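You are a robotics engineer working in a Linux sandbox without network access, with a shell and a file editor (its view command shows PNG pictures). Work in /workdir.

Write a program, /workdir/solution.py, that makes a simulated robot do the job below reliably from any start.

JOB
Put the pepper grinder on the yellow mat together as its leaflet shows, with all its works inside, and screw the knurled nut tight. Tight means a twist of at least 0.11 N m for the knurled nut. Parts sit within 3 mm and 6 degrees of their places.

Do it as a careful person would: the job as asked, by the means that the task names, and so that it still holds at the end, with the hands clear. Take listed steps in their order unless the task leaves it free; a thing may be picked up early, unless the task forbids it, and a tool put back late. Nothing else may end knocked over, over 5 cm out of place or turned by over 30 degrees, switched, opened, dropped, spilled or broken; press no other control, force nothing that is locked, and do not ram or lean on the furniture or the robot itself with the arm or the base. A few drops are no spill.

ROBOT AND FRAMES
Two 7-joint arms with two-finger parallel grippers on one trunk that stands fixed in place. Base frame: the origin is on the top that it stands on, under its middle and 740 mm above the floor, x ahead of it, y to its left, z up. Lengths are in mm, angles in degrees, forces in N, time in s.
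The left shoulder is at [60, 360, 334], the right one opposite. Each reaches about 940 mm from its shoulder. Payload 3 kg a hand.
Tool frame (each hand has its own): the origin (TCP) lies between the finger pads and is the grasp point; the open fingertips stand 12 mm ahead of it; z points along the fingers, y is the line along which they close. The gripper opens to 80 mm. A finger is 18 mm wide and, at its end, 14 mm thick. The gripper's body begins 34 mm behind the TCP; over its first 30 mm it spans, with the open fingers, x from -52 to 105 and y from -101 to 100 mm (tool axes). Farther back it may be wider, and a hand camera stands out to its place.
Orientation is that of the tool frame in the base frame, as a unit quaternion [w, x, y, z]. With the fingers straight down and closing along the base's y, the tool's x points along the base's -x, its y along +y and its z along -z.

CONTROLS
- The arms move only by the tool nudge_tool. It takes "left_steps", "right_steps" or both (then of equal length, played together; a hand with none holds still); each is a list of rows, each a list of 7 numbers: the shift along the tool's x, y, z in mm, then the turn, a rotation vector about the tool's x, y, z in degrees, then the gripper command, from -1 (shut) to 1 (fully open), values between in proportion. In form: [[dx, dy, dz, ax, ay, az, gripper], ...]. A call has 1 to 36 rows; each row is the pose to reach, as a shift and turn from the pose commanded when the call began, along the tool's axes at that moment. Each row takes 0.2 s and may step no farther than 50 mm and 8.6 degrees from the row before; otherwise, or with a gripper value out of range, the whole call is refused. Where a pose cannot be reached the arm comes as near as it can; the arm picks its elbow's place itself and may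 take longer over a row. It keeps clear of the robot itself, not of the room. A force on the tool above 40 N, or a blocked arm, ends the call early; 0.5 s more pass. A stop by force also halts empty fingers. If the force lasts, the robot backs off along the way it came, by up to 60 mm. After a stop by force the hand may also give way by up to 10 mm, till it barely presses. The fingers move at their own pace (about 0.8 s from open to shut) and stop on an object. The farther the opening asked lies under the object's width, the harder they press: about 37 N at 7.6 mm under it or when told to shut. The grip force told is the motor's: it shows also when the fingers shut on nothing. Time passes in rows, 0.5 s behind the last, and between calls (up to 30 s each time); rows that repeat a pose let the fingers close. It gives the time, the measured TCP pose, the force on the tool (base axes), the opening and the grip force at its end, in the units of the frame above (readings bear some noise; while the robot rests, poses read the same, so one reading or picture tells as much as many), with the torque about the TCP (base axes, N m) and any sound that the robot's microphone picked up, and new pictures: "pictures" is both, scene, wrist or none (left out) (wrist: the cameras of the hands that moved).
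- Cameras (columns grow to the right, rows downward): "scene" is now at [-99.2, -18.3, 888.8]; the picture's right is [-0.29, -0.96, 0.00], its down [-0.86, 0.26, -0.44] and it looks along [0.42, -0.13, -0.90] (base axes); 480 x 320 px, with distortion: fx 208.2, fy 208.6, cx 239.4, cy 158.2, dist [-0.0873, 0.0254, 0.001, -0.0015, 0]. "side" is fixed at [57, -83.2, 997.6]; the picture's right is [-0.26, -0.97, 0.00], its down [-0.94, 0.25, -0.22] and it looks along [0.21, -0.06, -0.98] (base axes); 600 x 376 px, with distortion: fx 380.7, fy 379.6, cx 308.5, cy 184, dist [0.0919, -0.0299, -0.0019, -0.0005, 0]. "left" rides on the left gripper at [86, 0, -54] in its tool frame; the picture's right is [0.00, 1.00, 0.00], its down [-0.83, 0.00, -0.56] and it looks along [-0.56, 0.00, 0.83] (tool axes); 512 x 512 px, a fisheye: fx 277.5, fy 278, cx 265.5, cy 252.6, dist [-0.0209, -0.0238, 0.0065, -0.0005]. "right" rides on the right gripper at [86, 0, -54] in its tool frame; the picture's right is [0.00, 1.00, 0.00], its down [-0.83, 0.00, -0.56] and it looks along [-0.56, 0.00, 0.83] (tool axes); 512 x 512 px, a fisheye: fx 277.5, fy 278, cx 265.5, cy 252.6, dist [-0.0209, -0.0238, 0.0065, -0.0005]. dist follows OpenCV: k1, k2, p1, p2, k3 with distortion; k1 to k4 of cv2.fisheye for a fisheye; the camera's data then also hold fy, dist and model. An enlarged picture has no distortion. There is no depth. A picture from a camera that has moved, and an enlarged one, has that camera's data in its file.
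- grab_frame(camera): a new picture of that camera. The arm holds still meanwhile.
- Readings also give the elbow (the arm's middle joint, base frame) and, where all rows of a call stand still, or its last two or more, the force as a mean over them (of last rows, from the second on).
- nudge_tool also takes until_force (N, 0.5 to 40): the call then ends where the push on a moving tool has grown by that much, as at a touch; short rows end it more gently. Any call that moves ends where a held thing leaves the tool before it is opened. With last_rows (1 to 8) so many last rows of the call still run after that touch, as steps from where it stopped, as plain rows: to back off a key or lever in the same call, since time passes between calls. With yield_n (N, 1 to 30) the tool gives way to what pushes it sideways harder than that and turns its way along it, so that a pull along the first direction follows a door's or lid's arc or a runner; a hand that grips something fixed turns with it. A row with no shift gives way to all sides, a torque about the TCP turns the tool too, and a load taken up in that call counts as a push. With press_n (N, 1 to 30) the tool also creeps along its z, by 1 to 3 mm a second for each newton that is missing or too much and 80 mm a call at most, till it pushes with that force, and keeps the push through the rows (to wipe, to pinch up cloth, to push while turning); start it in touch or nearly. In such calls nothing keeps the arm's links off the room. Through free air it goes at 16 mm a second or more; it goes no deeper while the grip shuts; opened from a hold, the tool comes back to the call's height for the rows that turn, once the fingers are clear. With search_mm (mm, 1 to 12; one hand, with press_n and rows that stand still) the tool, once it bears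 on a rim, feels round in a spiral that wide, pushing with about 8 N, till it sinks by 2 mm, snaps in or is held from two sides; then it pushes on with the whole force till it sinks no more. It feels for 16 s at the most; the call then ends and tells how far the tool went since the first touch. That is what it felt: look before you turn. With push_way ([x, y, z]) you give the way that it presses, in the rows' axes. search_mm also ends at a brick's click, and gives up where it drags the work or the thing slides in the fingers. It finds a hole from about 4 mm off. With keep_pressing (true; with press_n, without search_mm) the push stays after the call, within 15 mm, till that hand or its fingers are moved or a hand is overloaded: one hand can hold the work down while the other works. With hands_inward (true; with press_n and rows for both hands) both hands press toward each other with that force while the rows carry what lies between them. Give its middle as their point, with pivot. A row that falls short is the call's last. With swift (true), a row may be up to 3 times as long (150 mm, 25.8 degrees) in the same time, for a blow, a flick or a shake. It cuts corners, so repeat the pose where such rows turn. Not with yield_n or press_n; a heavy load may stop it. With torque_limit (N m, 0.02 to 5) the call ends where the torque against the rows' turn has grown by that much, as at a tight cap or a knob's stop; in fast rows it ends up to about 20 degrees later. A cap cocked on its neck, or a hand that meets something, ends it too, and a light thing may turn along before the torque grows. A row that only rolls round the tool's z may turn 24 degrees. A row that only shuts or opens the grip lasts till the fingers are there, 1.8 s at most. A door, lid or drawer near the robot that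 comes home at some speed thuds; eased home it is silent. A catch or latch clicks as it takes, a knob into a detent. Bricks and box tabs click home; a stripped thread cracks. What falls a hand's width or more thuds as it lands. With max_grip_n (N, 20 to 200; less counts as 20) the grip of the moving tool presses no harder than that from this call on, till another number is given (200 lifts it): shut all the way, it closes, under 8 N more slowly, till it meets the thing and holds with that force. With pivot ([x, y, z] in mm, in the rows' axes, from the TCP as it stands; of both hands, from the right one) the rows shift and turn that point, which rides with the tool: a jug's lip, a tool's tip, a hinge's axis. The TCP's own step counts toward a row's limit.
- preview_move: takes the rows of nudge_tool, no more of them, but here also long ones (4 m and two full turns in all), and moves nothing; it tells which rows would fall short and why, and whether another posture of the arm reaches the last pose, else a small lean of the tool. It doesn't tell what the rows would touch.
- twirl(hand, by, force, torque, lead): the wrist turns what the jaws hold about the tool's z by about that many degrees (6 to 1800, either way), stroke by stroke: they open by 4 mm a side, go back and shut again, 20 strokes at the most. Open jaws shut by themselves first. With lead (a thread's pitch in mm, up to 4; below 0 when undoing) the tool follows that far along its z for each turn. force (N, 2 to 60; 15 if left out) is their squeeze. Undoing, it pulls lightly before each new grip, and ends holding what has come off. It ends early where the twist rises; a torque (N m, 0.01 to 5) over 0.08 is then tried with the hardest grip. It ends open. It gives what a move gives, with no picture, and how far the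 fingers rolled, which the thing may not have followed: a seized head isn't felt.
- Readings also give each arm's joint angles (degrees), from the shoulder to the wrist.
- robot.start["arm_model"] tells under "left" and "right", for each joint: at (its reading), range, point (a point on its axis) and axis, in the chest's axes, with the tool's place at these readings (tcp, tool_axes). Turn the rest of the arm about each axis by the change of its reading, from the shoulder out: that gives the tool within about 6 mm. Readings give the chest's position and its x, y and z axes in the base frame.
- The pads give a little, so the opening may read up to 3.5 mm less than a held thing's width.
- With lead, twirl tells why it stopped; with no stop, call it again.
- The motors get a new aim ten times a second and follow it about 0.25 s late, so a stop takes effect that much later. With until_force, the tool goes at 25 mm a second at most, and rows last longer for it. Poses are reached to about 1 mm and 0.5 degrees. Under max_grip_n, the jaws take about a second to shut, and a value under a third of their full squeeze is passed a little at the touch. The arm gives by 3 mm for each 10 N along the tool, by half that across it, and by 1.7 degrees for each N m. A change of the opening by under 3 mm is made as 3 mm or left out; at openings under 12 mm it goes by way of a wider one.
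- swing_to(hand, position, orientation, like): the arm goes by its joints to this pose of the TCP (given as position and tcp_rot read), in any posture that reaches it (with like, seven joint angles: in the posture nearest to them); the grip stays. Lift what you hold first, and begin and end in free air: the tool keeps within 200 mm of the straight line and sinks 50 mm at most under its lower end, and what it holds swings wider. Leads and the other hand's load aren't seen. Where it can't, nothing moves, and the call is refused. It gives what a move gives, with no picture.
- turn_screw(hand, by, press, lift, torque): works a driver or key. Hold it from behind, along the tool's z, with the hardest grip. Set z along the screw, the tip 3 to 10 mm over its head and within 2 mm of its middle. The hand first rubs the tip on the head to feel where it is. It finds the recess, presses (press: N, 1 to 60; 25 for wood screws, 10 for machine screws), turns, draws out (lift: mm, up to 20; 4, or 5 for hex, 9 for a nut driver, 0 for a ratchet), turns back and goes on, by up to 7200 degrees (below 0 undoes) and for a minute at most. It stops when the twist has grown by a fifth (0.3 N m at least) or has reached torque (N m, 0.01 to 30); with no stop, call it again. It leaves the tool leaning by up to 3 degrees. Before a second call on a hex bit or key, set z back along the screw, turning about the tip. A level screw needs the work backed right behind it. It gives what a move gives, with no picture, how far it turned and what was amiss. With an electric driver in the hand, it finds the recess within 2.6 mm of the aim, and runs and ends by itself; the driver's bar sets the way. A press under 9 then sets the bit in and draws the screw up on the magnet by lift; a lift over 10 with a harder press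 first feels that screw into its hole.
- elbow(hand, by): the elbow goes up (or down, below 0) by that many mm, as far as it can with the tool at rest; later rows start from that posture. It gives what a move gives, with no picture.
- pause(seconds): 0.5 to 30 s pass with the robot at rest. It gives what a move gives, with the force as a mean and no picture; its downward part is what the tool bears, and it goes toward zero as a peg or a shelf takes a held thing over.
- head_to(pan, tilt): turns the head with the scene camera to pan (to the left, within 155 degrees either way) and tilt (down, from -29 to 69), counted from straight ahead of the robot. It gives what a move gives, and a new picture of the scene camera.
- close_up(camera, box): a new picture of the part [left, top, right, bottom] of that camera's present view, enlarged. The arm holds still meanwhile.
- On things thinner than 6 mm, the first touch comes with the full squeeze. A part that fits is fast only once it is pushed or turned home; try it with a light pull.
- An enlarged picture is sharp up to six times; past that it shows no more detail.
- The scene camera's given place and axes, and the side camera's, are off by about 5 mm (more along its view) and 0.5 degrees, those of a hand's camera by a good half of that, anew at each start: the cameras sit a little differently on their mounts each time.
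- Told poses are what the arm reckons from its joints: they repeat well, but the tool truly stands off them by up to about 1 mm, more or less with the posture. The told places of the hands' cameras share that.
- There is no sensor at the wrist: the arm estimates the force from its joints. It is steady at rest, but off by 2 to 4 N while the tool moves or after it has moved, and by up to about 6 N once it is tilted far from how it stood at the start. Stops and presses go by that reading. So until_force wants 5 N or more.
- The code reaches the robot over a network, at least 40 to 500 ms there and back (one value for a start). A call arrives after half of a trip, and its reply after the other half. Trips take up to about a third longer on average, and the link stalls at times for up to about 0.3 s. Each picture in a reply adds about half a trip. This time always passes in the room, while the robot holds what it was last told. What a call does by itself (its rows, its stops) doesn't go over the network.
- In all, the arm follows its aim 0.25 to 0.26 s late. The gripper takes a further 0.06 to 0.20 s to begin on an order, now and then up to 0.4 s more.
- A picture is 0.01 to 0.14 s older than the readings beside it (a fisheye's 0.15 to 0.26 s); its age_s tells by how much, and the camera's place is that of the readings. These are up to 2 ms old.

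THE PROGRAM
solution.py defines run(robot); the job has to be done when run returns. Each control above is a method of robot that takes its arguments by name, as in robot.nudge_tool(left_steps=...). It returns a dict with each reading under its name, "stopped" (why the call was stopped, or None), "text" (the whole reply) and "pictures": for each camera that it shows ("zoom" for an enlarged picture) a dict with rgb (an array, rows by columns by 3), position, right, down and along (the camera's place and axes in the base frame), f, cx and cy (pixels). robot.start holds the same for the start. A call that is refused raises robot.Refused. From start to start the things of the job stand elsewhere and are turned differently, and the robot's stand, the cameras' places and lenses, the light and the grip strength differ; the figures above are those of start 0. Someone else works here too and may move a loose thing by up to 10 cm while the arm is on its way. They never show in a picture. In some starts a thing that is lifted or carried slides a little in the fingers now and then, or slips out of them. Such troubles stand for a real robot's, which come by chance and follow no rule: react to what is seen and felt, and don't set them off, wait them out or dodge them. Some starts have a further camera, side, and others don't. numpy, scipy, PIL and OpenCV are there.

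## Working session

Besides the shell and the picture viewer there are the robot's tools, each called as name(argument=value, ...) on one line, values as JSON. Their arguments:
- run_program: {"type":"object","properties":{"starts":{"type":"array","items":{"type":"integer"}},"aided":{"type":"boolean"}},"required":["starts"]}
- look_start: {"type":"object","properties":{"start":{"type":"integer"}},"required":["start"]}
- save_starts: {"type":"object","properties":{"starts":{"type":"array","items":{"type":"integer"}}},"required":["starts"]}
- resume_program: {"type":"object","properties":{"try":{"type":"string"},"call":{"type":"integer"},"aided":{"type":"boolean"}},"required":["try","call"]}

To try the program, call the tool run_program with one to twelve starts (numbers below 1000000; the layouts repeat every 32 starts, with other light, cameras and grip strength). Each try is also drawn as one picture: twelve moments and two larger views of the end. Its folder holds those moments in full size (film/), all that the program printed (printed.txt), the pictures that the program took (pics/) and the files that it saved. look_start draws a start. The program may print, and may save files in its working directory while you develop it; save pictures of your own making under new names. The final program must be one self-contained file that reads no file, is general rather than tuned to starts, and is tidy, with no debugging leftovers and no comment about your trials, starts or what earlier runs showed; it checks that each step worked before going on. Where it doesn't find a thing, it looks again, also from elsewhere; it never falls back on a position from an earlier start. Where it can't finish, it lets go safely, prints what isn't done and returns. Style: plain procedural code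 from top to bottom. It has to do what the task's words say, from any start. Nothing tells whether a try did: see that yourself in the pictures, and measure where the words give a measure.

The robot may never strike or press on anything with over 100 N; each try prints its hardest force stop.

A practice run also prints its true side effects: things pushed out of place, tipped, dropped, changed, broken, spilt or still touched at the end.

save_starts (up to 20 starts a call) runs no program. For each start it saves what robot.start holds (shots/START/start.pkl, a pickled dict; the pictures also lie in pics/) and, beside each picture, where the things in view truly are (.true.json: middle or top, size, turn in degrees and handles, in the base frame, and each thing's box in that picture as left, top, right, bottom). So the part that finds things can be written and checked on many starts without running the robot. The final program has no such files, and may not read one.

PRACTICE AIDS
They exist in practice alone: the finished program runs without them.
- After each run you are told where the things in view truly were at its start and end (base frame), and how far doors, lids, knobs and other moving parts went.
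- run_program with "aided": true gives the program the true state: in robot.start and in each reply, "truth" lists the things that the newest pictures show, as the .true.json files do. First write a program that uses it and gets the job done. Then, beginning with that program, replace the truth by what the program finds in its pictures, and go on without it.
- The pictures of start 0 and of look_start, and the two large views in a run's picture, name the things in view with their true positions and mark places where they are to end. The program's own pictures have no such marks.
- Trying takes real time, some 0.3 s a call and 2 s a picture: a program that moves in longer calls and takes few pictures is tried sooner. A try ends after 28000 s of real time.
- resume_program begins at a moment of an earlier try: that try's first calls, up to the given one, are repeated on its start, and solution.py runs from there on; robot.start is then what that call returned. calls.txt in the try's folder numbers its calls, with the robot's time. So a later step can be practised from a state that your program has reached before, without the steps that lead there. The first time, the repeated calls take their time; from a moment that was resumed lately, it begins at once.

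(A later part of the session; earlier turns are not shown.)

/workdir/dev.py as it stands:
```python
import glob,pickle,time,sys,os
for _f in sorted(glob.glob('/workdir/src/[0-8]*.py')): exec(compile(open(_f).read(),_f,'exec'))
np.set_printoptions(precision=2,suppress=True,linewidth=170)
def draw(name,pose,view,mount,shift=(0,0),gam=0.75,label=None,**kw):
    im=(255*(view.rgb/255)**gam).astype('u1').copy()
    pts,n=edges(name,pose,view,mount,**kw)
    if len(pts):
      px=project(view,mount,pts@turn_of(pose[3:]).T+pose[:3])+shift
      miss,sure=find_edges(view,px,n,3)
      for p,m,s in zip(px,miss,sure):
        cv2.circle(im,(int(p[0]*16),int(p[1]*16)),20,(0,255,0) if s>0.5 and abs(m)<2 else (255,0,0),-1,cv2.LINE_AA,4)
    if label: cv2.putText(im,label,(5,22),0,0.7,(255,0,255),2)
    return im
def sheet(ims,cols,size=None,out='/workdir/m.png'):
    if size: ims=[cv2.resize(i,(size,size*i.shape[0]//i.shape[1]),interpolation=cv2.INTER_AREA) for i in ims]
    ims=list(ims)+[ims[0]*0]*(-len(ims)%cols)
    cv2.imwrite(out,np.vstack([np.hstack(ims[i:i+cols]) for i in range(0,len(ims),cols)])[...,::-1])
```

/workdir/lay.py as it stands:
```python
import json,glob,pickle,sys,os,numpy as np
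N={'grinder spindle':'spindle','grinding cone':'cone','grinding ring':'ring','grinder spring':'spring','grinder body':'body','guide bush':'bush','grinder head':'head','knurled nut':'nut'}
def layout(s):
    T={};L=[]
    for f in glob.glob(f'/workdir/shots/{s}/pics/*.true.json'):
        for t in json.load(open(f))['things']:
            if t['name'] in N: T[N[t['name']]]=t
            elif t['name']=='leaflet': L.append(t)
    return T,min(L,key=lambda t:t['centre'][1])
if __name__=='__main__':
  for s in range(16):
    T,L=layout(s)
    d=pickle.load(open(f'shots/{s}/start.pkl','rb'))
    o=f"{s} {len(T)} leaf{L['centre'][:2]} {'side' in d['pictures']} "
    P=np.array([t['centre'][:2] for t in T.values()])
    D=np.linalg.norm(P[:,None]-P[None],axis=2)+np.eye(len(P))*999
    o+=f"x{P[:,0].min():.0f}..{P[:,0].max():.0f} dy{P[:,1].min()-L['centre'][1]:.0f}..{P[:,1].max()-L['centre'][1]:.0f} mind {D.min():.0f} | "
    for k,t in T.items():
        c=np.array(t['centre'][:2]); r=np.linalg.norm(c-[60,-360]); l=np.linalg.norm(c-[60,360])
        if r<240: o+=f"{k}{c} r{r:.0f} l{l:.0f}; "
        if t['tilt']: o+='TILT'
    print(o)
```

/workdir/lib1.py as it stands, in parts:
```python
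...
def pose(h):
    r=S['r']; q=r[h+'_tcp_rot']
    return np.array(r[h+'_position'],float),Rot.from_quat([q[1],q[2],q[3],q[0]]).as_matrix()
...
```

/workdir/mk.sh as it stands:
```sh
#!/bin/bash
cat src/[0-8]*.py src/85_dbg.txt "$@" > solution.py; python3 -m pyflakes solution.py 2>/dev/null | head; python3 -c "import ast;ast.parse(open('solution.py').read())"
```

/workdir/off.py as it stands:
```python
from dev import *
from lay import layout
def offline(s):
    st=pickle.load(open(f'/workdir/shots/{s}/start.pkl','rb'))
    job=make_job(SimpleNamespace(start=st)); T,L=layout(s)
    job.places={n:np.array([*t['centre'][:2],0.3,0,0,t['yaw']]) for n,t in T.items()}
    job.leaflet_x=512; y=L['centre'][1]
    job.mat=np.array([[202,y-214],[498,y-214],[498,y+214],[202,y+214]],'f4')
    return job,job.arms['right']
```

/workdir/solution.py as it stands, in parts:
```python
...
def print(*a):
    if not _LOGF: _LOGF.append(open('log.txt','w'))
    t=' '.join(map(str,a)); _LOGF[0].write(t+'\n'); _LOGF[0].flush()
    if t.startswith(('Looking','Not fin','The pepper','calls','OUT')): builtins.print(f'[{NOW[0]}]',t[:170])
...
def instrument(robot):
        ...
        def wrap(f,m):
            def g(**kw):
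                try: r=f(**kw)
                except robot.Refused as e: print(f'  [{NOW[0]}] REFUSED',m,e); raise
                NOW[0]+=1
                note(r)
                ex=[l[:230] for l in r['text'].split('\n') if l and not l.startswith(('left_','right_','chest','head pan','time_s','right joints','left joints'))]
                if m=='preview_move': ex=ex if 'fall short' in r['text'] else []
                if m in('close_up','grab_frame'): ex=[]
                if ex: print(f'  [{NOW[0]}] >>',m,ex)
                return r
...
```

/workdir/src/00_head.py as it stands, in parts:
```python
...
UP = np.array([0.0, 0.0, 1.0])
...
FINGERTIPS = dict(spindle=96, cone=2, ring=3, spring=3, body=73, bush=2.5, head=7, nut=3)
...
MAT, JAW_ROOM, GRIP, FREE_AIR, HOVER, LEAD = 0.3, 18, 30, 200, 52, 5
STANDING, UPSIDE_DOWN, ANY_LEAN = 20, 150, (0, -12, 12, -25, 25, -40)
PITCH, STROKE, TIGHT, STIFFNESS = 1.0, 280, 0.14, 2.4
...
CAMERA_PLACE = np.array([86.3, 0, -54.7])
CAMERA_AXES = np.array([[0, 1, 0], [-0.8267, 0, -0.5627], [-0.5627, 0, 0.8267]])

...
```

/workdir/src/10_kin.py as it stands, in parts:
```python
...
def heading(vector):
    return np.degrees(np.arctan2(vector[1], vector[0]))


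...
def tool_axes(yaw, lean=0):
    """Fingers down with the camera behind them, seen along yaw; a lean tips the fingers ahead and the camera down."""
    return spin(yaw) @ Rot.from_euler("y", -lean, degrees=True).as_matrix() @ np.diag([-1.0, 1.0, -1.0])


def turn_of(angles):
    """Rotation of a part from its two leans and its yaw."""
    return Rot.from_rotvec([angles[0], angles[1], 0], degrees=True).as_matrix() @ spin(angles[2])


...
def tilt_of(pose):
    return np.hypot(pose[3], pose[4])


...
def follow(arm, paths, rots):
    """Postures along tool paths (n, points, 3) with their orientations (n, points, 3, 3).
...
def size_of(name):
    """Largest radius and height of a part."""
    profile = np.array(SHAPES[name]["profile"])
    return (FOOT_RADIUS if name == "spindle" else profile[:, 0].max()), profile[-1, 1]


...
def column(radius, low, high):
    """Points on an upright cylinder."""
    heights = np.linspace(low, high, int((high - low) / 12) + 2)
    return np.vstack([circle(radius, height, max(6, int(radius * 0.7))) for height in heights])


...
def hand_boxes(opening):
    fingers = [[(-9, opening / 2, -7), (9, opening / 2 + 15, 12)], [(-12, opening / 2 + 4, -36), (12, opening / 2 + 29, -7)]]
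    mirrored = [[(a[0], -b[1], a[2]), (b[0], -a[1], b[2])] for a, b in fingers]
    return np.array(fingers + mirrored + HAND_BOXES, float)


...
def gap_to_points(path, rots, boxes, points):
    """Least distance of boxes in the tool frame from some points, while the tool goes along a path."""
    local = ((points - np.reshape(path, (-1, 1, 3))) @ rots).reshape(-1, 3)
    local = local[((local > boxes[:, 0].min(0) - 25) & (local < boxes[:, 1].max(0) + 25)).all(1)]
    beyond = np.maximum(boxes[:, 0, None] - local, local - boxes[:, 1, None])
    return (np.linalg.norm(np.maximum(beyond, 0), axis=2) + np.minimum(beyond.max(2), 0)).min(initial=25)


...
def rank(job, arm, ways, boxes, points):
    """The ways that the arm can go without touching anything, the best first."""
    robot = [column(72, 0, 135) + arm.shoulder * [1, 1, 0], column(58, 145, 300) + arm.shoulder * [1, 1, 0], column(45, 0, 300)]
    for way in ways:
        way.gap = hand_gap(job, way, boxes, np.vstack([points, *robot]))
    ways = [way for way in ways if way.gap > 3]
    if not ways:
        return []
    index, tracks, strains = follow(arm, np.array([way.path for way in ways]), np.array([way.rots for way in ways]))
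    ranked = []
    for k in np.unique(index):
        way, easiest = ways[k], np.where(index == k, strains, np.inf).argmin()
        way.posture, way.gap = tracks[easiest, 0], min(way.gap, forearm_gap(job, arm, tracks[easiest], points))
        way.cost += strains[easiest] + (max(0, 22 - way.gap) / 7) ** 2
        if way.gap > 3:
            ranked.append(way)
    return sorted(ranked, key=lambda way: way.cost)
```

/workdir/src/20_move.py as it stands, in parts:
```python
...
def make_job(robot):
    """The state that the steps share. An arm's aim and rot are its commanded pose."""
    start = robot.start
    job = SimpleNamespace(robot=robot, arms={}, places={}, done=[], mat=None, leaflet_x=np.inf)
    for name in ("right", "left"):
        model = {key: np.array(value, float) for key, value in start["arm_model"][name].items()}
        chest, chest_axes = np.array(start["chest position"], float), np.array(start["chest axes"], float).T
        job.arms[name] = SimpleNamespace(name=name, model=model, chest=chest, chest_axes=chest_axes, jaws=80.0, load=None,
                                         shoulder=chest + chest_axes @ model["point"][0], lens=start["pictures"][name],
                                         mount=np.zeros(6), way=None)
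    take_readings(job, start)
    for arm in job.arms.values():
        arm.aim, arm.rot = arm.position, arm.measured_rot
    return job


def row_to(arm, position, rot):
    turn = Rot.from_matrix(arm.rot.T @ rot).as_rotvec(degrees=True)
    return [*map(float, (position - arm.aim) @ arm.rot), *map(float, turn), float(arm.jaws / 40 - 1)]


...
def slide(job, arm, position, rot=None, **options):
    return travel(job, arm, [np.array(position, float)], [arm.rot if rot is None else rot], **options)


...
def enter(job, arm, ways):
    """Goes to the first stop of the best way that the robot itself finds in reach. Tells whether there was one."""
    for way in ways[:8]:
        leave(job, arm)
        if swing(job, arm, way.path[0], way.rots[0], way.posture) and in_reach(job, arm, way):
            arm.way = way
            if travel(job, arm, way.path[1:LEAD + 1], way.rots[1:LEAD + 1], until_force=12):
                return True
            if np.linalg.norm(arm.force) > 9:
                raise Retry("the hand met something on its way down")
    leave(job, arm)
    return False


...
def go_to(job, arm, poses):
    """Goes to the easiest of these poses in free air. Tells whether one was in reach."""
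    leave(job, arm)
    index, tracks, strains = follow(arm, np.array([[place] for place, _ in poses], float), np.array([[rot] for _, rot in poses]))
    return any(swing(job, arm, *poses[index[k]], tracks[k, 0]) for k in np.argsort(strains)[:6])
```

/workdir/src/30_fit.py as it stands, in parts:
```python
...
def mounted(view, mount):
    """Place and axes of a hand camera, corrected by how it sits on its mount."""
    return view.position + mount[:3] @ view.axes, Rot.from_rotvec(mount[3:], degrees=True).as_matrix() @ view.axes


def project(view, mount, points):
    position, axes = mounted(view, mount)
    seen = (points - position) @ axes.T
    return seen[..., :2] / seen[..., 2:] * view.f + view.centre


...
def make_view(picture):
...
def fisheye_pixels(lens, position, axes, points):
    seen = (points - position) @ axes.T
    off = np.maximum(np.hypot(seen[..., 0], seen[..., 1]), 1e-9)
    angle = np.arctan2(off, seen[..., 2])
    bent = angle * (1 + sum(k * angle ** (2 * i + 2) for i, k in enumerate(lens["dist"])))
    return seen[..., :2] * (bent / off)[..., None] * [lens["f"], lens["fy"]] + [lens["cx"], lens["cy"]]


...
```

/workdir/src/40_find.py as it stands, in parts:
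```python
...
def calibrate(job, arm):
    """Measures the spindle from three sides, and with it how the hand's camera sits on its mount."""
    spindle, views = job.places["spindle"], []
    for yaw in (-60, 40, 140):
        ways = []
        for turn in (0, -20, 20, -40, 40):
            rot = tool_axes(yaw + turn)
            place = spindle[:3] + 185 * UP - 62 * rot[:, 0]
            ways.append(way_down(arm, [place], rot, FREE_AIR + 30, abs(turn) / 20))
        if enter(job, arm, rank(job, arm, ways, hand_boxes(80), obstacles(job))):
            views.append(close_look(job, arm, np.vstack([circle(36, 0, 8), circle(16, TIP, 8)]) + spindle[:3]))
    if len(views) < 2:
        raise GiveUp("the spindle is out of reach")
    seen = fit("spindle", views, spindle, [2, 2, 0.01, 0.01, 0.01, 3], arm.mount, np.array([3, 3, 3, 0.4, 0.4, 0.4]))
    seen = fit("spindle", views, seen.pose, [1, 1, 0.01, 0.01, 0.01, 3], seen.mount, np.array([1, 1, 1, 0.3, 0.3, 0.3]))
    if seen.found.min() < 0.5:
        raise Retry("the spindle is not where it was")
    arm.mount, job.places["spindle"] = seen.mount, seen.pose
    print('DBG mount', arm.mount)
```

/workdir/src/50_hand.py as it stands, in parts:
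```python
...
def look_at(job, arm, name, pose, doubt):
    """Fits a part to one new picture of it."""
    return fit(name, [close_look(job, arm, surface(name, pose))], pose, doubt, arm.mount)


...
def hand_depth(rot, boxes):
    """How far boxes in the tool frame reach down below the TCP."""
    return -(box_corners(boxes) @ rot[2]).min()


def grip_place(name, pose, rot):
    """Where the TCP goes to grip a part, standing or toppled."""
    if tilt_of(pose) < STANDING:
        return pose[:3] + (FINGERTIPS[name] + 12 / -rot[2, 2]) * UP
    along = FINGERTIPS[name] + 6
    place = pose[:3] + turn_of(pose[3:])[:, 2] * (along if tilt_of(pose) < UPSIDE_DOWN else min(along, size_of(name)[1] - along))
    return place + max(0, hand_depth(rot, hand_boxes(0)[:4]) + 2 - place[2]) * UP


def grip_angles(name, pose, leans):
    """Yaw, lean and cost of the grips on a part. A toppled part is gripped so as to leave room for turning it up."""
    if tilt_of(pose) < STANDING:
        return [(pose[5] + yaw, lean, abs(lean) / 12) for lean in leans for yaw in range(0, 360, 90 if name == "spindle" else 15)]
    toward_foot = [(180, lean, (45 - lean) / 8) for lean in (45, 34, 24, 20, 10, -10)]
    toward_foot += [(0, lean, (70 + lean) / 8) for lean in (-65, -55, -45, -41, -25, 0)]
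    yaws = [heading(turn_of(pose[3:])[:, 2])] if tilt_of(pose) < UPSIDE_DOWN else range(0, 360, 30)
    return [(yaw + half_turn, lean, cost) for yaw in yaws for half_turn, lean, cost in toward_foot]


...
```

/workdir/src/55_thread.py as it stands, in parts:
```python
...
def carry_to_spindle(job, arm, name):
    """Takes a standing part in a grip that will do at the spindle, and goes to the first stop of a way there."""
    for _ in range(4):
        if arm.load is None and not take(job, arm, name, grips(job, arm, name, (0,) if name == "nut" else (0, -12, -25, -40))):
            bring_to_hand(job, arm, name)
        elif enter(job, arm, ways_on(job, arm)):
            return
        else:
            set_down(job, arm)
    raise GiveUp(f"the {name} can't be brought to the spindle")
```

run_program(starts=[1,4,13,15,8,7], aided=true)

```text
start 1: the program ran to its end; ended at 351 s after 207 calls; force stops 0; side effects: none; picture: runs/031_start1/film.png
truly, at the start (base frame, mm): grinder spindle middle [452.0, -218.0, 67.0], turned -98.0 degrees; grinding cone middle [160.0, -256.0, 9.0], turned -76.0 degrees; grinding ring middle [290.0, -124.0, 9.0], turned 81.0 degrees; grinder spring middle [419.0, -290.0, 10.0], turned 32.0 degrees; grinder body middle [172.0, -98.0, 43.0], turned 11.0 degrees; guide bush middle [435.0, -100.0, 6.0], turned -82.0 degrees; grinder head middle [336.0, -281.0, 18.0], turned -112.0 degrees; knurled nut middle [266.0, -192.0, 9.0], turned 31.0 degrees; leaflet middle [636.0, -200.0, 133.0], turned -88.0 degrees; cheese slate middle [425.0, 95.0, 7.0], turned -90.0 degrees; leaflet middle [634.0, 295.0, 133.0], turned -90.0 degrees; leaflet middle [951.0, 105.0, 133.0], turned 90.0 degrees; goat cheese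 box middle [425.0, 180.0, 14.0], turned -80.0 degrees
truly, at the end (base frame, mm): grinder spindle middle [452.0, -218.0, 67.0], turned -98.0 degrees; grinding cone middle [160.0, -256.0, 9.0], turned -76.0 degrees; grinding ring middle [290.0, -124.0, 9.0], turned 81.0 degrees; grinder spring middle [308.0, 54.0, 7.0], turned -36.0 degrees; grinder body middle [411.0, -227.0, 26.0], turned -11.0 degrees; guide bush middle [438.0, -168.0, 6.0], turned 143.0 degrees; grinder head middle [336.0, -281.0, 18.0], turned -112.0 degrees; knurled nut middle [395.0, -79.0, 9.0], turned -53.0 degrees; gauze panel middle [346.0, 450.0, 48.0], turned -90.0 degrees; gauze panel middle [388.0, 450.0, 48.0], turned -90.0 degrees; gauze panel middle [304.0, 450.0, 48.0], turned -90.0 degrees; gauze panel middle [262.0, 450.0, 48.0], turned -90.0 degrees; cheese safe frame middle [328.0, 295.0, 57.0], turned -90.0 degrees; panel holder middle [325.0, 450.0, 9.0], turned -90.0 degrees; thumb nut middle [219.0, 330.0, 8.0], turned -90.0 degrees; leaflet middle [636.0, -200.0, 133.0], turned -88.0 degrees
[40] OUT no take cone [ 160. -256.    9.  -76.    0.]
[45] OUT the head is not where it was
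[157] OUT the ring is not where it was
[163] OUT the spindle is not where it was
[188] OUT spindle 67/0 cone 9/0 ring 9/0 spring 7/90 body 26/92 bush 6/180 head 18/0 nut 9/0
[188] calls 188 cpu 9.128425087

start 4: the program ran to its end; ended at 442 s after 222 calls; force stops 0; side effects: none; picture: runs/031_start4/film.png
truly, at the start (base frame, mm): grinder spindle middle [402.0, -232.0, 67.0], turned 110.0 degrees; grinding cone middle [187.0, -126.0, 9.0], turned 123.0 degrees; grinding ring middle [222.0, -253.0, 9.0], turned 0.0 degrees; grinder spring middle [439.0, -149.0, 10.0], turned 97.0 degrees; grinder body middle [298.0, -133.0, 43.0], turned -116.0 degrees; guide bush middle [302.0, -305.0, 6.0], turned 99.0 degrees; grinder head middle [420.0, -26.0, 18.0], turned -15.0 degrees; knurled nut middle [193.0, -312.0, 9.0], turned -40.0 degrees; leaflet middle [625.0, -166.0, 133.0], turned -91.0 degrees; leaflet middle [634.0, 295.0, 133.0], turned -90.0 degrees; cheese slate middle [425.0, 95.0, 7.0], turned -90.0 degrees; leaflet middle [951.0, 105.0, 133.0], turned 90.0 degrees; goat cheese box middle [425.0, 180.0, 14.0], turned -80.0 degrees
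truly, at the end (base frame, mm): 
[34] OUT no take nut [ 193. -312.    9.  -40.    0.]
[209] OUT spindle 67/0 cone 11/117 ring 9/0 spring 10/0 body 43/180 bush 6/0 head 25/124 nut 9/0
[209] calls 209 cpu 10.178066509

start 13: the program ran to its end; ended at 341 s after 213 calls; force stops 0; side effects: pm head on the floor; picture: runs/031_start13/film.png
truly, at the start (base frame, mm): grinder spindle middle [414.0, -248.0, 67.0], turned -14.0 degrees; grinding cone middle [133.0, -478.0, 9.0], turned 8.0 degrees; grinding ring middle [403.0, -393.0, 9.0], turned 141.0 degrees; grinder spring middle [428.0, -319.0, 10.0], turned 21.0 degrees; grinder body middle [429.0, -505.0, 43.0], turned 0.0 degrees; guide bush middle [297.0, -545.0, 6.0], turned -24.0 degrees; grinder head middle [276.0, -385.0, 18.0], turned -108.0 degrees; knurled nut middle [359.0, -482.0, 9.0], turned -125.0 degrees; leaflet middle [634.0, 95.0, 133.0], turned -90.0 degrees; goat cheese box middle [425.0, -20.0, 14.0], turned -80.0 degrees; cheese slate middle [425.0, -105.0, 7.0], turned -90.0 degrees; leaflet middle [632.0, -350.0, 133.0], turned -91.0 degrees; cheese safe frame middle [328.0, 95.0, 57.0], turned -90.0 degrees; cheese safe roof middle [290.0, -68.0, 16.0], turned -90.0 degrees; gauze panel middle [388.0, 250.0, 48.0], turned -90.0 degrees
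truly, at the end (base frame, mm): grinder spindle middle [416.0, -239.0, 15.0], turned 102.0 degrees; grinding cone middle [132.0, -481.0, 9.0], turned 11.0 degrees; grinding ring middle [441.0, -408.0, 19.0], turned 15.0 degrees; grinder spring middle [433.0, -352.0, 7.0], turned -146.0 degrees; grinder body middle [424.0, -494.0, 26.0], turned 178.0 degrees; guide bush middle [255.0, -557.0, 14.0], turned -21.0 degrees; grinder head middle [681.0, -1979.0, -722.0], turned -142.0 degrees; knurled nut middle [396.0, -345.0, 9.0], turned 77.0 degrees; gauze panel middle [346.0, 250.0, 48.0], turned -90.0 degrees; gauze panel middle [388.0, 250.0, 48.0], turned -90.0 degrees; gauze panel middle [304.0, 250.0, 48.0], turned -90.0 degrees; gauze panel middle [262.0, 250.0, 48.0], turned -90.0 degrees; leaflet middle [632.0, -350.0, 133.0], turned -91.0 degrees; panel holder middle [325.0, 250.0, 9.0], turned -90.0 degrees
[36] OUT the cone slipped out of the fingers
[203] OUT spindle 15/101 cone 9/0 ring 19/90 spring 7/90 body 26/92 bush 14/90 head -722/180 nut 9/0
[203] calls 203 cpu 9.832523736

start 15: the program ran to its end; ended at 339 s after 210 calls; force stops 0; side effects: pm spindle on the floor; picture: runs/031_start15/film.png
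truly, at the start (base frame, mm): grinder spindle middle [324.0, -214.0, 67.0], turned -57.0 degrees; grinding cone middle [84.0, -478.0, 9.0], turned 162.0 degrees; grinding ring middle [470.0, -302.0, 9.0], turned 173.0 degrees; grinder spring middle [415.0, -277.0, 10.0], turned 61.0 degrees; grinder body middle [394.0, -398.0, 43.0], turned 1.0 degrees; guide bush middle [297.0, -439.0, 6.0], turned -91.0 degrees; grinder head middle [250.0, -331.0, 18.0], turned 73.0 degrees; knurled nut middle [183.0, -553.0, 9.0], turned 111.0 degrees; leaflet middle [634.0, 95.0, 133.0], turned -90.0 degrees; goat cheese box middle [425.0, -20.0, 14.0], turned -80.0 degrees; cheese slate middle [425.0, -105.0, 7.0], turned -90.0 degrees; leaflet middle [645.0, -378.0, 133.0], turned -90.0 degrees; cheese safe frame middle [328.0, 95.0, 57.0], turned -90.0 degrees; cheese safe roof middle [290.0, -68.0, 16.0], turned -90.0 degrees
truly, at the end (base frame, mm): 
[39] OUT no take cone [  84. -478.    9.  162.    0.]
[44] OUT the ring is not where it was
[132] OUT the nut slipped out of the fingers
[193] OUT spindle -725/101 cone 9/0 ring 9/0 spring 10/0 body 26/92 bush 6/0 head 19/178 nut 9/0
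[193] calls 193 cpu 9.23734343

start 8: the program ran to its end; ended at 331 s after 206 calls; force stops 0; side effects: none; picture: runs/031_start8/film.png
truly, at the start (base frame, mm): grinder spindle middle [195.0, -631.0, 67.0], turned -170.0 degrees; grinding cone middle [389.0, -569.0, 9.0], turned 58.0 degrees; grinding ring middle [314.0, -384.0, 9.0], turned -136.0 degrees; grinder spring middle [300.0, -283.0, 10.0], turned 96.0 degrees; grinder body middle [351.0, -481.0, 43.0], turned 22.0 degrees; guide bush middle [477.0, -580.0, 6.0], turned -83.0 degrees; grinder head middle [438.0, -437.0, 18.0], turned -63.0 degrees; knurled nut middle [270.0, -662.0, 9.0], turned 13.0 degrees; leaflet middle [634.0, -5.0, 133.0], turned -90.0 degrees; goat cheese box middle [425.0, -120.0, 14.0], turned -80.0 degrees; leaflet middle [630.0, -450.0, 133.0], turned -87.0 degrees; cheese slate middle [425.0, -205.0, 7.0], turned -90.0 degrees; gauze panel middle [388.0, 150.0, 48.0], turned -90.0 degrees; cheese safe frame middle [328.0, -5.0, 57.0], turned -90.0 degrees; gauze panel middle [346.0, 150.0, 48.0], turned -90.0 degrees; gauze panel middle [304.0, 150.0, 48.0], turned -90.0 degrees
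truly, at the end (base frame, mm): 
[127] OUT the cone is not where it was
[137] OUT the head slipped out of the fingers
[196] OUT spindle 67/0 cone 9/0 ring 9/0 spring 7/90 body 26/92 bush 6/0 head 22/159 nut 9/180
[196] calls 196 cpu 9.673127529

start 7: the program ran to its end; ended at 316 s after 175 calls; force stops 0; side effects: none; picture: runs/031_start7/film.png
truly, at the start (base frame, mm): grinder spindle middle [453.0, -83.0, 67.0], turned 13.0 degrees; grinding cone middle [444.0, -256.0, 9.0], turned 20.0 degrees; grinding ring middle [307.0, -205.0, 9.0], turned 77.0 degrees; grinder spring middle [436.0, -139.0, 10.0], turned -94.0 degrees; grinder body middle [302.0, -63.0, 43.0], turned -77.0 degrees; guide bush middle [188.0, -63.0, 6.0], turned -174.0 degrees; grinder head middle [236.0, -217.0, 18.0], turned -17.0 degrees; knurled nut middle [386.0, -292.0, 9.0], turned -175.0 degrees; leaflet middle [634.0, 295.0, 133.0], turned -90.0 degrees; leaflet middle [638.0, -161.0, 133.0], turned -90.0 degrees; cheese slate middle [425.0, 95.0, 7.0], turned -90.0 degrees; goat cheese box middle [425.0, 180.0, 14.0], turned -80.0 degrees; leaflet middle [951.0, 105.0, 133.0], turned 90.0 degrees; cheese safe roof middle [290.0, 132.0, 16.0], turned -90.0 degrees; cheese safe frame middle [328.0, 295.0, 57.0], turned -90.0 degrees
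truly, at the end (base frame, mm): grinder spindle middle [432.0, -361.0, 15.0], turned 25.0 degrees; grinding cone middle [444.0, -256.0, 9.0], turned 20.0 degrees; grinding ring middle [307.0, -205.0, 9.0], turned 77.0 degrees; grinder spring middle [409.0, -31.0, 7.0], turned -167.0 degrees; grinder body middle [279.0, -128.0, 26.0], turned -83.0 degrees; guide bush middle [526.0, -147.0, 6.0], turned 0.0 degrees; grinder head middle [235.0, -218.0, 18.0], turned -16.0 degrees; knurled nut middle [153.0, -363.0, 11.0], turned -175.0 degrees; gauze panel middle [346.0, 450.0, 48.0], turned -90.0 degrees; gauze panel middle [388.0, 450.0, 48.0], turned -90.0 degrees; gauze panel middle [304.0, 450.0, 48.0], turned -90.0 degrees; gauze panel middle [262.0, 450.0, 48.0], turned -90.0 degrees; cheese safe frame middle [328.0, 295.0, 57.0], turned -90.0 degrees; panel holder middle [325.0, 450.0, 9.0], turned -90.0 degrees; leaflet middle [638.0, -161.0, 133.0], turned -90.0 degrees; thumb nut middle [219.0, 330.0, 8.0], turned -90.0 degrees
[32] OUT the head is not where it was
[38] OUT the cone is not where it was
[100] OUT the ring is not where it was
[174] OUT spindle 15/101 cone 9/0 ring 9/0 spring 7/90 body 26/92 bush 6/0 head 18/0 nut 11/90
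[174] calls 174 cpu 9.535954396
```

```bash
cd /workdir && for s in 1 4 15; do echo == $s; sed -n '1,/no take/p' runs/031_start$s/log.txt | cut -c1-330 | head -22; done; echo; sed -n '1,12p' runs/031_start13/log.txt | cut -c1-250; grep -h -B2 "not where" runs/031_start*/log.txt | grep fit | cut -c1-220
```

```text
== 1
  [30] >> preview_move ["right hand would fall short: row 5, 6, 7, 8 (row 5: the arm would meet the robot's body; short by 21.0 mm and 4.0 degrees; no clear posture reaches the last pose from here; it does with the tool turned by [-10.0, 11.0, 2.0] degree"]
  [32] >> preview_move ["right hand would fall short: row 5, 6, 7, 8 (row 5: the arm would meet the robot's body; short by 11.0 mm and 2.0 degrees; no clear posture reaches the last pose from here; it does with the tool turned by [0.0, 15.0, -3.0] degrees"]
  [34] >> preview_move ["right hand would fall short: row 4, 5, 6, 7, 8 (row 4: the arm would meet the robot's body; short by 42.0 mm and 8.0 degrees; no clear posture reaches the last pose from here; it does with the tool turned by [-14.0, -4.0, 3.0] deg"]
  [36] >> preview_move ["right hand would fall short: row 6, 7, 8 (row 6: the arm would meet the robot's body; short by 18.0 mm and 0.0 degrees; no clear posture reaches the last pose from here; it does with the tool turned by [-12.0, 8.0, 4.0] degrees ab"]
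  [38] >> preview_move ["right hand would fall short: row 5, 6, 7, 8 (row 5: the arm would meet the robot's body; short by 7.0 mm and 1.0 degrees; no clear posture reaches the last pose from here; it does with the tool turned by [-13.0, -7.0, 3.0] degrees"]
  [40] >> preview_move ["right hand would fall short: row 5, 6, 7, 8 (row 5: the arm would meet the robot's body; short by 6.0 mm and 1.0 degrees; no clear posture reaches the last pose from here; it does with the tool turned by [-14.0, 0.0, 6.0] degrees "]
  [40] enter: none of 6
OUT no take cone [ 160. -256.    9.  -76.    0.]
== 4
  [30] >> preview_move ["right hand would fall short: row 5, 6, 7, 8 (row 5: the arm would meet the robot's body; short by 25.0 mm and 5.0 degrees; no clear posture reaches the last pose from here; it does with the tool turned by [-5.0, 14.0, -2.0] degree"]
  [32] >> preview_move ["right hand would fall short: row 3, 4, 5, 6, 7, 8 (row 3: the arm would meet the robot's body; short by 10.0 mm and 2.0 degrees; no clear posture reaches the last pose from here; it does with the tool turned by [9.0, 11.0, -3.0] d"]
  [34] >> preview_move ["right hand would fall short: row 4, 5, 6, 7, 8 (row 4: the arm would meet the robot's body; short by 34.0 mm and 6.0 degrees; no clear posture reaches the last pose from here; it does with the tool turned by [-11.0, 10.0, 2.0] deg"]
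  [34] enter: none of 3
OUT no take nut [ 193. -312.    9.  -40.    0.]
== 15
  [30] >> preview_move ["right hand would fall short: row 5, 6, 7, 8 (row 5: the arm would meet the robot's body; short by 32.0 mm and 7.0 degrees; no clear posture reaches the last pose from here; it does with the tool turned by [15.0, 23.0, 13.0] degree"]
  [30] REFUSED swing_to it found no way there; nothing moved
  [33] >> preview_move ["right hand would fall short: row 5, 6, 7, 8 (row 5: the arm would meet the robot's body; short by 19.0 mm and 4.0 degrees; no clear posture reaches the last pose from here; it does with the tool turned by [15.0, -1.0, -2.0] degree"]
  [33] REFUSED swing_to it found no way there; nothing moved
  [36] >> preview_move ["right hand would fall short: row 5, 6, 7, 8 (row 5: the arm would meet the robot's body; short by 4.0 mm and 1.0 degrees; no clear posture reaches the last pose from here; it does with the tool turned by [4.0, 13.0, 6.0] degrees a"]
  [36] REFUSED swing_to it found no way there; nothing moved
  [39] >> preview_move ["right hand would fall short: row 6, 7, 8 (row 6: the arm would meet the robot's body; short by 17.0 mm and 0.0 degrees; no clear posture reaches the last pose from here; it does with the tool turned by [6.0, -12.0, -6.0] degrees a"]
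  [39] enter: none of 4
OUT no take cone [  84. -478.    9.  162.    0.]

  [31] enter #0 of 6 lean 12 arc cost 7.8 gap 23 [ 133.   -478.     14.57] [-49.  12.   8. 164. 160. -17.  -0.]
  [32] fit 0 take cone [ 131.97 -480.49    0.72    0.     -0.      8.04] d [-1.03 -2.49  0.42  0.   -0.    0.04] found [0.56] T [ 133. -478.    9.    8.    0.]
  [36] >> nudge_tool ['stopped in row 4 (right hand): the held thing left the tool; the commanded pose is now the measured one']
OUT the cone slipped out of the fingers
  [41] enter #0 of 1 lean -40 arc cost 10.0 gap 11 [ 428.   -319.     18.96] [ -4.   8.   7. 158. 135.  28.  14.]
  [42] fit 1 take spring [ 429.15 -321.46    0.41    0.     -0.     21.12] d [ 1.15 -2.46  0.11  0.   -0.    0.12] found [0.77] T [ 428. -319.   10.   21.    0.]
  [48] fit 2 check_load spring [ 510.29 -312.04  224.39    2.7   -23.88   21.22] d [ 1.84 -2.09  1.38  0.12 -0.7   0.1 ] found [0.68] T [ 505. -310.  232.   22.   24.]
  [51] enter #0 of 14 lean 31  cost 7.1 gap 16 [ 414.   -327.     43.65] [ -20.   17.   15.  150.   47.   40. -185.]
drop spring tilt 73 z 44
  [57] enter #0 of 12 lean -40  cost 3.6 gap 20 [ 297.   -545.     18.46] [-55.  12.   6. 151.  26.  54.  13.]
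  [58] fit 3 take bush [ 300.26 -545.39    0.63    0.      0.    -24.  ] d [ 3.26 -0.39  0.33  0.    0.    0.  ] found [0.97] T [ 297. -545.    6.  -24.    0.]
  [64] fit 4 check_load bush [ 299.79 -544.25  200.5    -1.1    -0.12  -24.03] d [ 3.09  0.04 -0.44 -1.1  -0.12 -0.04] found [0.86] T [ 297. -544.  205.  -27.    1.]
  [45] fit 0 take head [ 336.02 -278.05    0.33   -0.     -0.   -112.25] d [ 0.02  2.95  0.03 -0.   -0.   -0.25] found [0.3] T [ 336. -281.   18. -112.    0.]
  [157] fit 10 take ring [ 286.36 -124.85    0.61   -0.     -0.     81.02] d [-3.64 -0.85  0.31 -0.   -0.    0.02] found [0.34] T [ 290. -124.    9.   81.    0.]
  [163] fit 11 take spindle [ 449.27 -221.14    0.49   -0.     -0.    -96.57] d [-2.73 -3.14  0.19 -0.   -0.    1.43] found [0.35] T [ 452. -218.   67.  -98.    0.]
  [44] fit 0 take ring [ 475.17 -300.74    0.47    0.     -0.    172.97] d [ 5.17  1.26  0.17  0.   -0.   -0.03] found [0.23] T [ 470. -302.    9.  173.    0.]
  [32] fit 0 take head [ 230.79 -215.29    0.36    0.     -0.    -17.11] d [-5.21  1.71  0.06  0.   -0.   -0.11] found [0.32] T [ 236. -217.   18.  -17.    0.]
  [38] fit 1 take cone [ 441.35 -258.57    0.4     0.      0.     19.88] d [-2.65 -2.57  0.1   0.    0.   -0.12] found [0.26] T [ 444. -256.    9.   20.    0.]
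  [100] fit 6 take ring [ 307.21 -200.24    0.42    0.      0.     77.1 ] d [0.21 4.76 0.12 0.   0.   0.1 ] found [0.29] T [ 307. -205.    9.   77.    0.]
  [127] fit 8 take cone [ 389.72 -568.43    0.3     0.      0.     58.21] d [0.72 0.57 0.   0.   0.   0.21] found [0.34] T [ 389. -569.    9.   58.    0.]
```

```bash
cd /workdir && grep -h "fall short" runs/031_start1/log.txt | head -1; cat > src/95_x.txt <<'E'
def _run(robot):
    job=make_job(robot); arm=job.arms['right']; left=job.arms['left']; job.leaflet_x=515
    slide(job,left,[*left.aim[:2],420]); go_to(job,left,[([350,360,420],tool_axes(0))]); go_to(job,arm,[([400,-360,330],tool_axes(0))])
    R=[]
    for p in ([160,-256],[193,-312],[84,-478],[180,-360]):
        C=[]
        for yaw in range(0,360,15):
            for lean in (-48,-38,-25,-12,0,12,24):
                for side in (-24,-12,0,12,24):
                    rot=tool_axes(yaw,lean)@Rot.from_euler('x',side,degrees=True).as_matrix()
                    z=max(hand_depth(rot,hand_boxes(44))+1.5,14)
                    if z<24: C.append((yaw,lean,side,np.array([*p,z]),rot))
        idx,tr,st=follow(arm,np.array([[c[3]] for c in C]),np.array([[c[4]] for c in C]))
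        for k in np.unique(idx):
            c=C[k]; g=gap_to_points(c[3],c[4],hand_boxes(44),column(55,0,300)+[60,-360,0])
            if g<10: continue
            t=robot.preview_move(right_steps=[row_to(arm,c[3],c[4])])['text']
            R.append(dict(p=p,c=c,q=tr[np.where(idx==k,st,np.inf).argmin(),0],text=t))
        print('OUT',p,len(C),len(R))
    pickle.dump(R,open('prev.pkl','wb'))
E
./mk.sh src/95_x.txt; sed -i "s/if m=='preview_move': ex=ex if 'fall short' in r\['text'\] else \[\]/if m=='preview_move': ex=[e[:150] for e in ex] if 'fall short' in r['text'] else []/" src/85_dbg.txt
```

```text
  [30] >> preview_move ["right hand would fall short: row 5, 6, 7, 8 (row 5: the arm would meet the robot's body; short by 21.0 mm and 4.0 degrees; no clear posture reaches the last pose from here; it does with the tool turned by [-10.0, 11.0, 2.0] degree"]
```

run_program(starts=[15], aided=true)

```text
start 15: the program ran to its end; ended at 101 s after 418 calls; force stops 0; side effects: none; picture: runs/032_start15/film.png
truly, at the start (base frame, mm): grinder spindle middle [324.0, -214.0, 67.0], turned -57.0 degrees; grinding cone middle [84.0, -478.0, 9.0], turned 162.0 degrees; grinding ring middle [470.0, -302.0, 9.0], turned 173.0 degrees; grinder spring middle [415.0, -277.0, 10.0], turned 61.0 degrees; grinder body middle [394.0, -398.0, 43.0], turned 1.0 degrees; guide bush middle [297.0, -439.0, 6.0], turned -91.0 degrees; grinder head middle [250.0, -331.0, 18.0], turned 73.0 degrees; knurled nut middle [183.0, -553.0, 9.0], turned 111.0 degrees; leaflet middle [634.0, 95.0, 133.0], turned -90.0 degrees; goat cheese box middle [425.0, -20.0, 14.0], turned -80.0 degrees; cheese slate middle [425.0, -105.0, 7.0], turned -90.0 degrees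; leaflet middle [645.0, -378.0, 133.0], turned -90.0 degrees; cheese safe frame middle [328.0, 95.0, 57.0], turned -90.0 degrees; cheese safe roof middle [290.0, -68.0, 16.0], turned -90.0 degrees
truly, at the end (base frame, mm): grinder spindle middle [324.0, -214.0, 67.0], turned -57.0 degrees; grinding cone middle [84.0, -478.0, 9.0], turned 162.0 degrees; grinding ring middle [470.0, -302.0, 9.0], turned 173.0 degrees; grinder spring middle [415.0, -277.0, 10.0], turned 61.0 degrees; grinder body middle [394.0, -398.0, 43.0], turned 1.0 degrees; guide bush middle [297.0, -439.0, 6.0], turned -91.0 degrees; grinder head middle [250.0, -331.0, 18.0], turned 73.0 degrees; knurled nut middle [183.0, -553.0, 9.0], turned 111.0 degrees; leaflet middle [645.0, -378.0, 133.0], turned -90.0 degrees; gauze panel middle [346.0, 250.0, 48.0], turned -90.0 degrees; gauze panel middle [388.0, 250.0, 48.0], turned -90.0 degrees; gauze panel middle [304.0, 250.0, 48.0], turned -90.0 degrees; gauze panel middle [262.0, 250.0, 48.0], turned -90.0 degrees; cheese slate middle [425.0, -105.0, 7.0], turned -90.0 degrees; panel holder middle [325.0, 250.0, 9.0], turned -90.0 degrees
[136] OUT [160, -256] 504 133
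[260] OUT [193, -312] 504 257
[340] OUT [84, -478] 504 337
[418] OUT [180, -360] 504 415
[418] calls 418 cpu 5.745828941
```

```bash
cd /workdir && cat > t5.py <<'E'
from off import *
import re,collections
R=pickle.load(open('runs/032_start15/prev.pkl','rb')); job,arm=offline(15)
print(collections.Counter(re.sub(r'-?[0-9.]+','N',r['text'].split('\n')[0])[:260] for r in R).most_common(6))
for r in R:
    t=r['text']; r['ok']='fall short' not in t or 'no clear posture' not in t
    yaw,lean,side,p,rot=r['c']; r['g']=gap_to_points(p,rot,hand_boxes(44),column(55,0,300)+[60,-360,0])
    away=heading(np.array(r['p'])-[60,-360]); r['rel']=(yaw-away+180)%360-180
    r['wr']=np.hypot(*(p-207*rot[:,2]-[60,-360,0])[:2])
for p in ([160,-256],[193,-312],[84,-478],[180,-360]):
    print(p,[(int(r['rel']),r['c'][1],r['c'][2],int(r['wr'])) for r in R if r['p']==p and r['ok']])
print([(int(r['rel']),r['c'][1],r['c'][2],int(r['wr']),r['ok']) for r in R if r['p']==[193,-312] and not r['ok'] and r['wr']>200])
E
python3 t5.py
```

```text
[("right hand would fall short: row N (row N: the arm would meet the robot's body; short by N mm and N degrees; no clear posture reaches the last pose from here; it does with the tool turned by [N, N, N] degrees about the base axes)", 221), ("right hand would fall short: row N (row N: the arm would meet the robot's body; short by N mm and N degrees; no clear posture reaches the last pose from here)", 59), ('every row is in reach', 52), ("right hand would fall short: row N (row N: the arm would meet the robot's body; short by N mm and N degrees; another posture of the arm reaches the last pose)", 37), ('right hand would fall short: row N (row N: joint N at its end (N is at the shoulder); short by N mm and N degrees; no clear posture reaches the last pose from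 here; it does with the tool turned by [N, N, N] degrees about the base axes)', 14), ('right hand would fall short: row N (row N: joint N, N at its end (N is at the shoulder); short by N mm and N degrees; no clear posture reaches the last pose from here; it does with the tool turned by [N, N, N] degrees about the base axes)', 11)]
[160, -256] [(-46, -48, -12, 257), (-46, -48, 0, 274), (-46, -48, 12, 290), (-46, -38, 12, 268), (-46, -25, 12, 236), (-31, -48, -12, 275), (-31, -48, 0, 287), (-31, -48, 12, 298), (-31, -38, 12, 274), (-16, -48, -12, 289), (-16, -48, 0, 295), (-16, -48, 12, 300), (-1, -48, -12, 297), (-1, -48, 0, 298), (-1, -48, 12, 298), (13, -48, -12, 300), (13, -48, 0, 295), (13, -48, 12, 290), (28, -48, -12, 298), (28, -48, 0, 288), (28, -48, 12, 278), (28, -38, -12, 275), (43, -48, -12, 291), (43, -48, 0, 276), (43, -48, 12, 260), (43, -38, -12, 269), (133, 24, -12, 234), (148, 12, -12, 203), (148, 24, -12, 237), (148, 24, 0, 220), (148, 24, 12, 208), (163, 24, -12, 236), (163, 24, 0, 226), (163, 24, 12, 220), (178, 24, -12, 231), (178, 24, 0, 228), (178, 24, 12, 230), (-166, 24, -12, 222), (-166, 24, 0, 226), (-166, 24, 12, 235), (-151, 12, 12, 202), (-151, 24, -12, 210), (-151, 24, 0, 221), (-151, 24, 12, 237), (-136, 24, 0, 213), (-136, 24, 12, 234)]
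[193, -312] [(-19, -48, -12, 283), (-19, -48, 0, 290), (-19, -48, 12, 297), (-4, -48, -12, 293), (-4, -48, 0, 294), (-4, -48, 12, 296), (10, -48, -12, 297), (10, -48, 0, 294), (10, -48, 12, 290), (25, -48, -12, 296), (25, -48, 0, 288), (25, -48, 12, 278), (25, -38, -12, 272), (40, -48, -12, 291), (40, -48, 0, 277), (40, -48, 12, 262), (40, -38, -12, 268), (130, 24, -12, 230), (145, 12, -12, 200), (145, 24, -12, 233), (145, 24, 0, 215), (160, 24, -12, 233), (160, 24, 0, 222), (160, 24, 12, 215), (175, 24, -12, 229), (175, 24, 0, 225), (175, 24, 12, 225), (-169, 24, -12, 222), (-169, 24, 0, 224), (-169, 24, 12, 231), (-154, 12, 12, 198), (-154, 24, -12, 211), (-154, 24, 0, 220), (-154, 24, 12, 234), (-139, 24, 0, 212), (-139, 24, 12, 232), (-49, -48, 0, 267), (-49, -48, 12, 285), (-49, -38, 12, 263), (-49, -25, 12, 232), (-34, -48, -12, 269), (-34, -48, 0, 281), (-34, -48, 12, 293), (-34, -38, 12, 270)]
[84, -478] [(153, 24, -12, 213), (168, 24, -12, 211), (-176, 24, 12, 208), (-161, 24, 12, 212), (-146, 24, 12, 213), (-41, -48, 12, 270), (-26, -48, 12, 275), (-11, -48, 0, 272), (-11, -48, 12, 276), (3, -48, -12, 275), (3, -48, 0, 274), (18, -48, -12, 276), (33, -48, -12, 273), (33, -48, 0, 262)]
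[180, -360] []
[(-19, -38, 0, 264, False), (-19, -38, 12, 273, False), (-19, -25, 12, 236, False), (-4, -38, -12, 267, False), (-4, -38, 0, 268, False), (-4, -38, 12, 271, False), (10, -38, -12, 272, False), (10, -38, 0, 267, False), (10, -38, 12, 264, False), (55, -48, -12, 280, False), (55, -48, 0, 261, False), (55, -48, 12, 242, False), (70, -48, -12, 265, False), (70, -48, 0, 241, False), (115, 24, -12, 222, False), (130, 12, -12, 201, False), (130, 24, 0, 205, False), (145, 24, 12, 201, False), (-139, 12, 12, 201, False), (-124, 12, 12, 201, False), (-124, 24, 0, 201, False), (-124, 24, 12, 227, False), (-109, 24, 12, 219, False), (-79, -48, 12, 252, False), (-64, -48, 0, 249, False), (-64, -48, 12, 271, False), (-64, -38, 0, 227, False), (-64, -25, 12, 224, False), (-49, -48, -12, 250, False), (-49, -38, -12, 225, False), (-49, -25, 0, 208, False), (-34, -38, 0, 256, False), (-34, -25, -12, 205, False), (-34, -25, 0, 218, False), (-34, -25, 12, 236, False), (-34, -12, 12, 200, False)]
```

```bash
cd /workdir && cat >> t5.py <<'E'
ok=np.array([r['ok'] for r in R]); best=[]
for lo in (72,80,88,96):
  for zb in (80,135):
    for hi in (58,66,74,82,90):
        pts=np.vstack([column(lo,0,zb),column(hi,zb+10,300)])+[60,-360,0]
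        g=np.array([gap_to_points(r['c'][3],r['c'][4],hand_boxes(44),pts) for r in R])
        from scipy.stats import mannwhitneyu
        auc=mannwhitneyu(g[ok],g[~ok])[0]/ok.sum()/(~ok).sum()
        best.append((round(auc,3),lo,zb,hi,np.percentile(g[ok],[0,10,50]).round(),np.percentile(g[~ok],[50,80,90,97]).round()))
for b in sorted(best,key=lambda b:-b[0])[:8]: print(b)
E
python3 t5.py | tail -8
```

```text
(np.float64(0.957), 88, 80, 74, array([ 1.,  4., 19.]), array([-1.,  5.,  9., 13.]))
(np.float64(0.957), 96, 80, 82, array([-6., -1., 11.]), array([-6., -1.,  2.,  5.]))
(np.float64(0.955), 80, 80, 66, array([ 8., 12., 25.]), array([ 5., 13., 17., 20.]))
(np.float64(0.955), 88, 80, 66, array([ 1., 10., 21.]), array([-0.,  8., 11., 16.]))
(np.float64(0.953), 80, 80, 58, array([ 8., 18., 25.]), array([ 6., 16., 19., 23.]))
(np.float64(0.951), 96, 80, 74, array([-6.,  3., 13.]), array([-5.,  2.,  4.,  9.]))
(np.float64(0.945), 96, 80, 90, array([-8., -3.,  8.]), array([-8., -3.,  1.,  5.]))
(np.float64(0.943), 88, 80, 58, array([ 1., 11., 21.]), array([-0.,  8., 13., 18.]))
```

```bash
cd /workdir && python3 - <<'E'
p='src/10_kin.py'; s=open(p).read()
s=s.replace("column(72, 0, 135) + arm.shoulder * [1, 1, 0], column(58, 145, 300)","column(85, 0, 80) + arm.shoulder * [1, 1, 0], column(66, 90, 300)")
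open(p,'w').write(s)
p='src/00_head.py'; s=open(p).read()
s=s.replace("(0, -12, 12, -25, 25, -40)","(0, -12, 12, -25, 24, -38, -48)")
open(p,'w').write(s)
p='src/20_move.py'; s=open(p).read()
s=s.replace("mount=np.zeros(6), way=None)","mount=np.zeros(6), mount_doubt=MOUNT_DOUBT, way=None)").replace("ways[:8]","ways[:12]")
open(p,'w').write(s)
p='src/00_head.py'; s=open(p).read()
s=s.replace("CAMERA_AXES =","MOUNT_DOUBT = np.array([3, 3, 3, 0.4, 0.4, 0.4])\nCAMERA_AXES =")
open(p,'w').write(s)
p='src/40_find.py'; s=open(p).read()
s=s.replace("arm.mount, np.array([3, 3, 3, 0.4, 0.4, 0.4]))","arm.mount, MOUNT_DOUBT)").replace('arm.mount, job.places["spindle"] = seen.mount, seen.pose','arm.mount, arm.mount_doubt, job.places["spindle"] = seen.mount, np.zeros(6), seen.pose')
open(p,'w').write(s)
p='src/50_hand.py'; s=open(p).read()
s=s.replace("pose, doubt, arm.mount)","pose, doubt, arm.mount, arm.mount_doubt)")
i=s.index('def grip_place'); j=s.index('def grip_angles')
s=s[:i]+'''def grip_place(name, pose, rot):
    """Where the TCP goes to grip a part, standing or toppled."""
    along = FINGERTIPS[name] + (6 if tilt_of(pose) > STANDING else hand_depth(rot, hand_boxes(0)[:4]))
    place = pose[:3] + turn_of(pose[3:])[:, 2] * (along if tilt_of(pose) < UPSIDE_DOWN else min(along, size_of(name)[1] - along))
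    lowest = hand_depth(rot, hand_boxes(0)) + 2
    return place + np.clip(lowest - place[2], 0, 19 - min(place[2], 19)) * UP


'''+s[j:]
open(p,'w').write(s)
p='src/55_thread.py'; s=open(p).read()
s=s.replace("(0, -12, -25, -40)","(0, -12, -25, -38, -48)")
open(p,'w').write(s)
E
cat > sv.py <<'E'
from dev import *
def load_surveys(pat='runs/031_*'):
    out=[]
    for run in sorted(glob.glob(pat)):
        S=pickle.load(open(run+'/survey.pkl','rb'))
        for k in range(0,len(S)-1,2): out.append((run[5:]+f'/{k//2}',S[k:k+2]))
    return out
SCALE=2.0
def paste(plan,rgb,pixels):
    pixels=cv2.resize(pixels.astype(np.float32),plan.shape[1::-1])
    weight=np.clip(np.minimum(pixels,511-pixels).min(2,keepdims=True)/12,0,1)
    plan+=weight*(cv2.remap(rgb.astype(np.float32),pixels,None,cv2.INTER_LINEAR)-plan)
def plan_of(S,mount=np.zeros(6)):
    mid=S['mat'].mean(0); corner=np.array([mid[1]-400,20.0])
    ground=np.stack(np.meshgrid(np.arange(20,620,4.0)+2,np.arange(-400,400,4.0)+2+mid[1],[0.0],indexing='ij'),-1)[:,:,0]
    plan=np.zeros((1200,1600,3),np.float32); fish=S['fish']
    cam=SimpleNamespace(position=np.array(fish['position']),axes=np.array([fish['right'],fish['down'],fish['along']]))
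    pos,axes=mounted(cam,mount)
    paste(plan,fish['rgb'],fisheye_pixels(fish,pos,axes,ground))
    for t in S['tiles']:
        v=make_view(t); paste(plan,v.rgb,project(v,mount,ground))
    cx,cy=(pos[1::-1]-corner)*2-0.5
    return make_view(dict(rgb=plan,f=2*pos[2],cx=cx,cy=cy,position=pos,right=[0,1,0],down=[1,0,0],along=[0,0,-1]))
if __name__=='__main__':
    D=load_surveys(); 
    for n,S in D: print(n,{k:(int(t['centre'][2]),t['tilt']) for k,t in S[1]['truth'].items() if t['tilt']>3})
    t=time.time(); P=[plan_of(s) for s in dict(D)['031_start13/2']]; print(time.time()-t)
    sheet([p.rgb.astype('u1') for p in P],1,1200)
E
python3 sv.py
```

```text
031_start1/0 {}
031_start1/1 {'body': (26, 92), 'bush': (6, 180)}
031_start1/2 {'spring': (7, 90), 'body': (26, 92), 'bush': (6, 180)}
031_start13/0 {}
031_start13/1 {'spring': (7, 90), 'body': (26, 92), 'bush': (14, 90)}
031_start13/2 {'spindle': (15, 101), 'ring': (19, 90), 'spring': (7, 90), 'body': (26, 92), 'bush': (14, 90), 'head': (-722, 180)}
031_start15/0 {}
031_start15/1 {'spindle': (15, 101)}
031_start15/2 {'spindle': (-725, 101), 'body': (26, 92), 'head': (19, 178)}
031_start4/0 {}
031_start4/1 {'cone': (11, 117), 'body': (43, 180)}
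031_start4/2 {'cone': (11, 117), 'body': (43, 180), 'head': (25, 124)}
031_start7/0 {}
031_start7/1 {'spindle': (15, 101), 'nut': (11, 90)}
031_start7/2 {'spindle': (15, 101), 'spring': (7, 90), 'body': (26, 92), 'nut': (11, 90)}
031_start8/0 {}
031_start8/1 {'spring': (7, 90), 'body': (26, 92), 'nut': (9, 180)}
031_start8/2 {'spring': (7, 90), 'body': (26, 92), 'head': (22, 159), 'nut': (9, 180)}
2.9488160610198975
```

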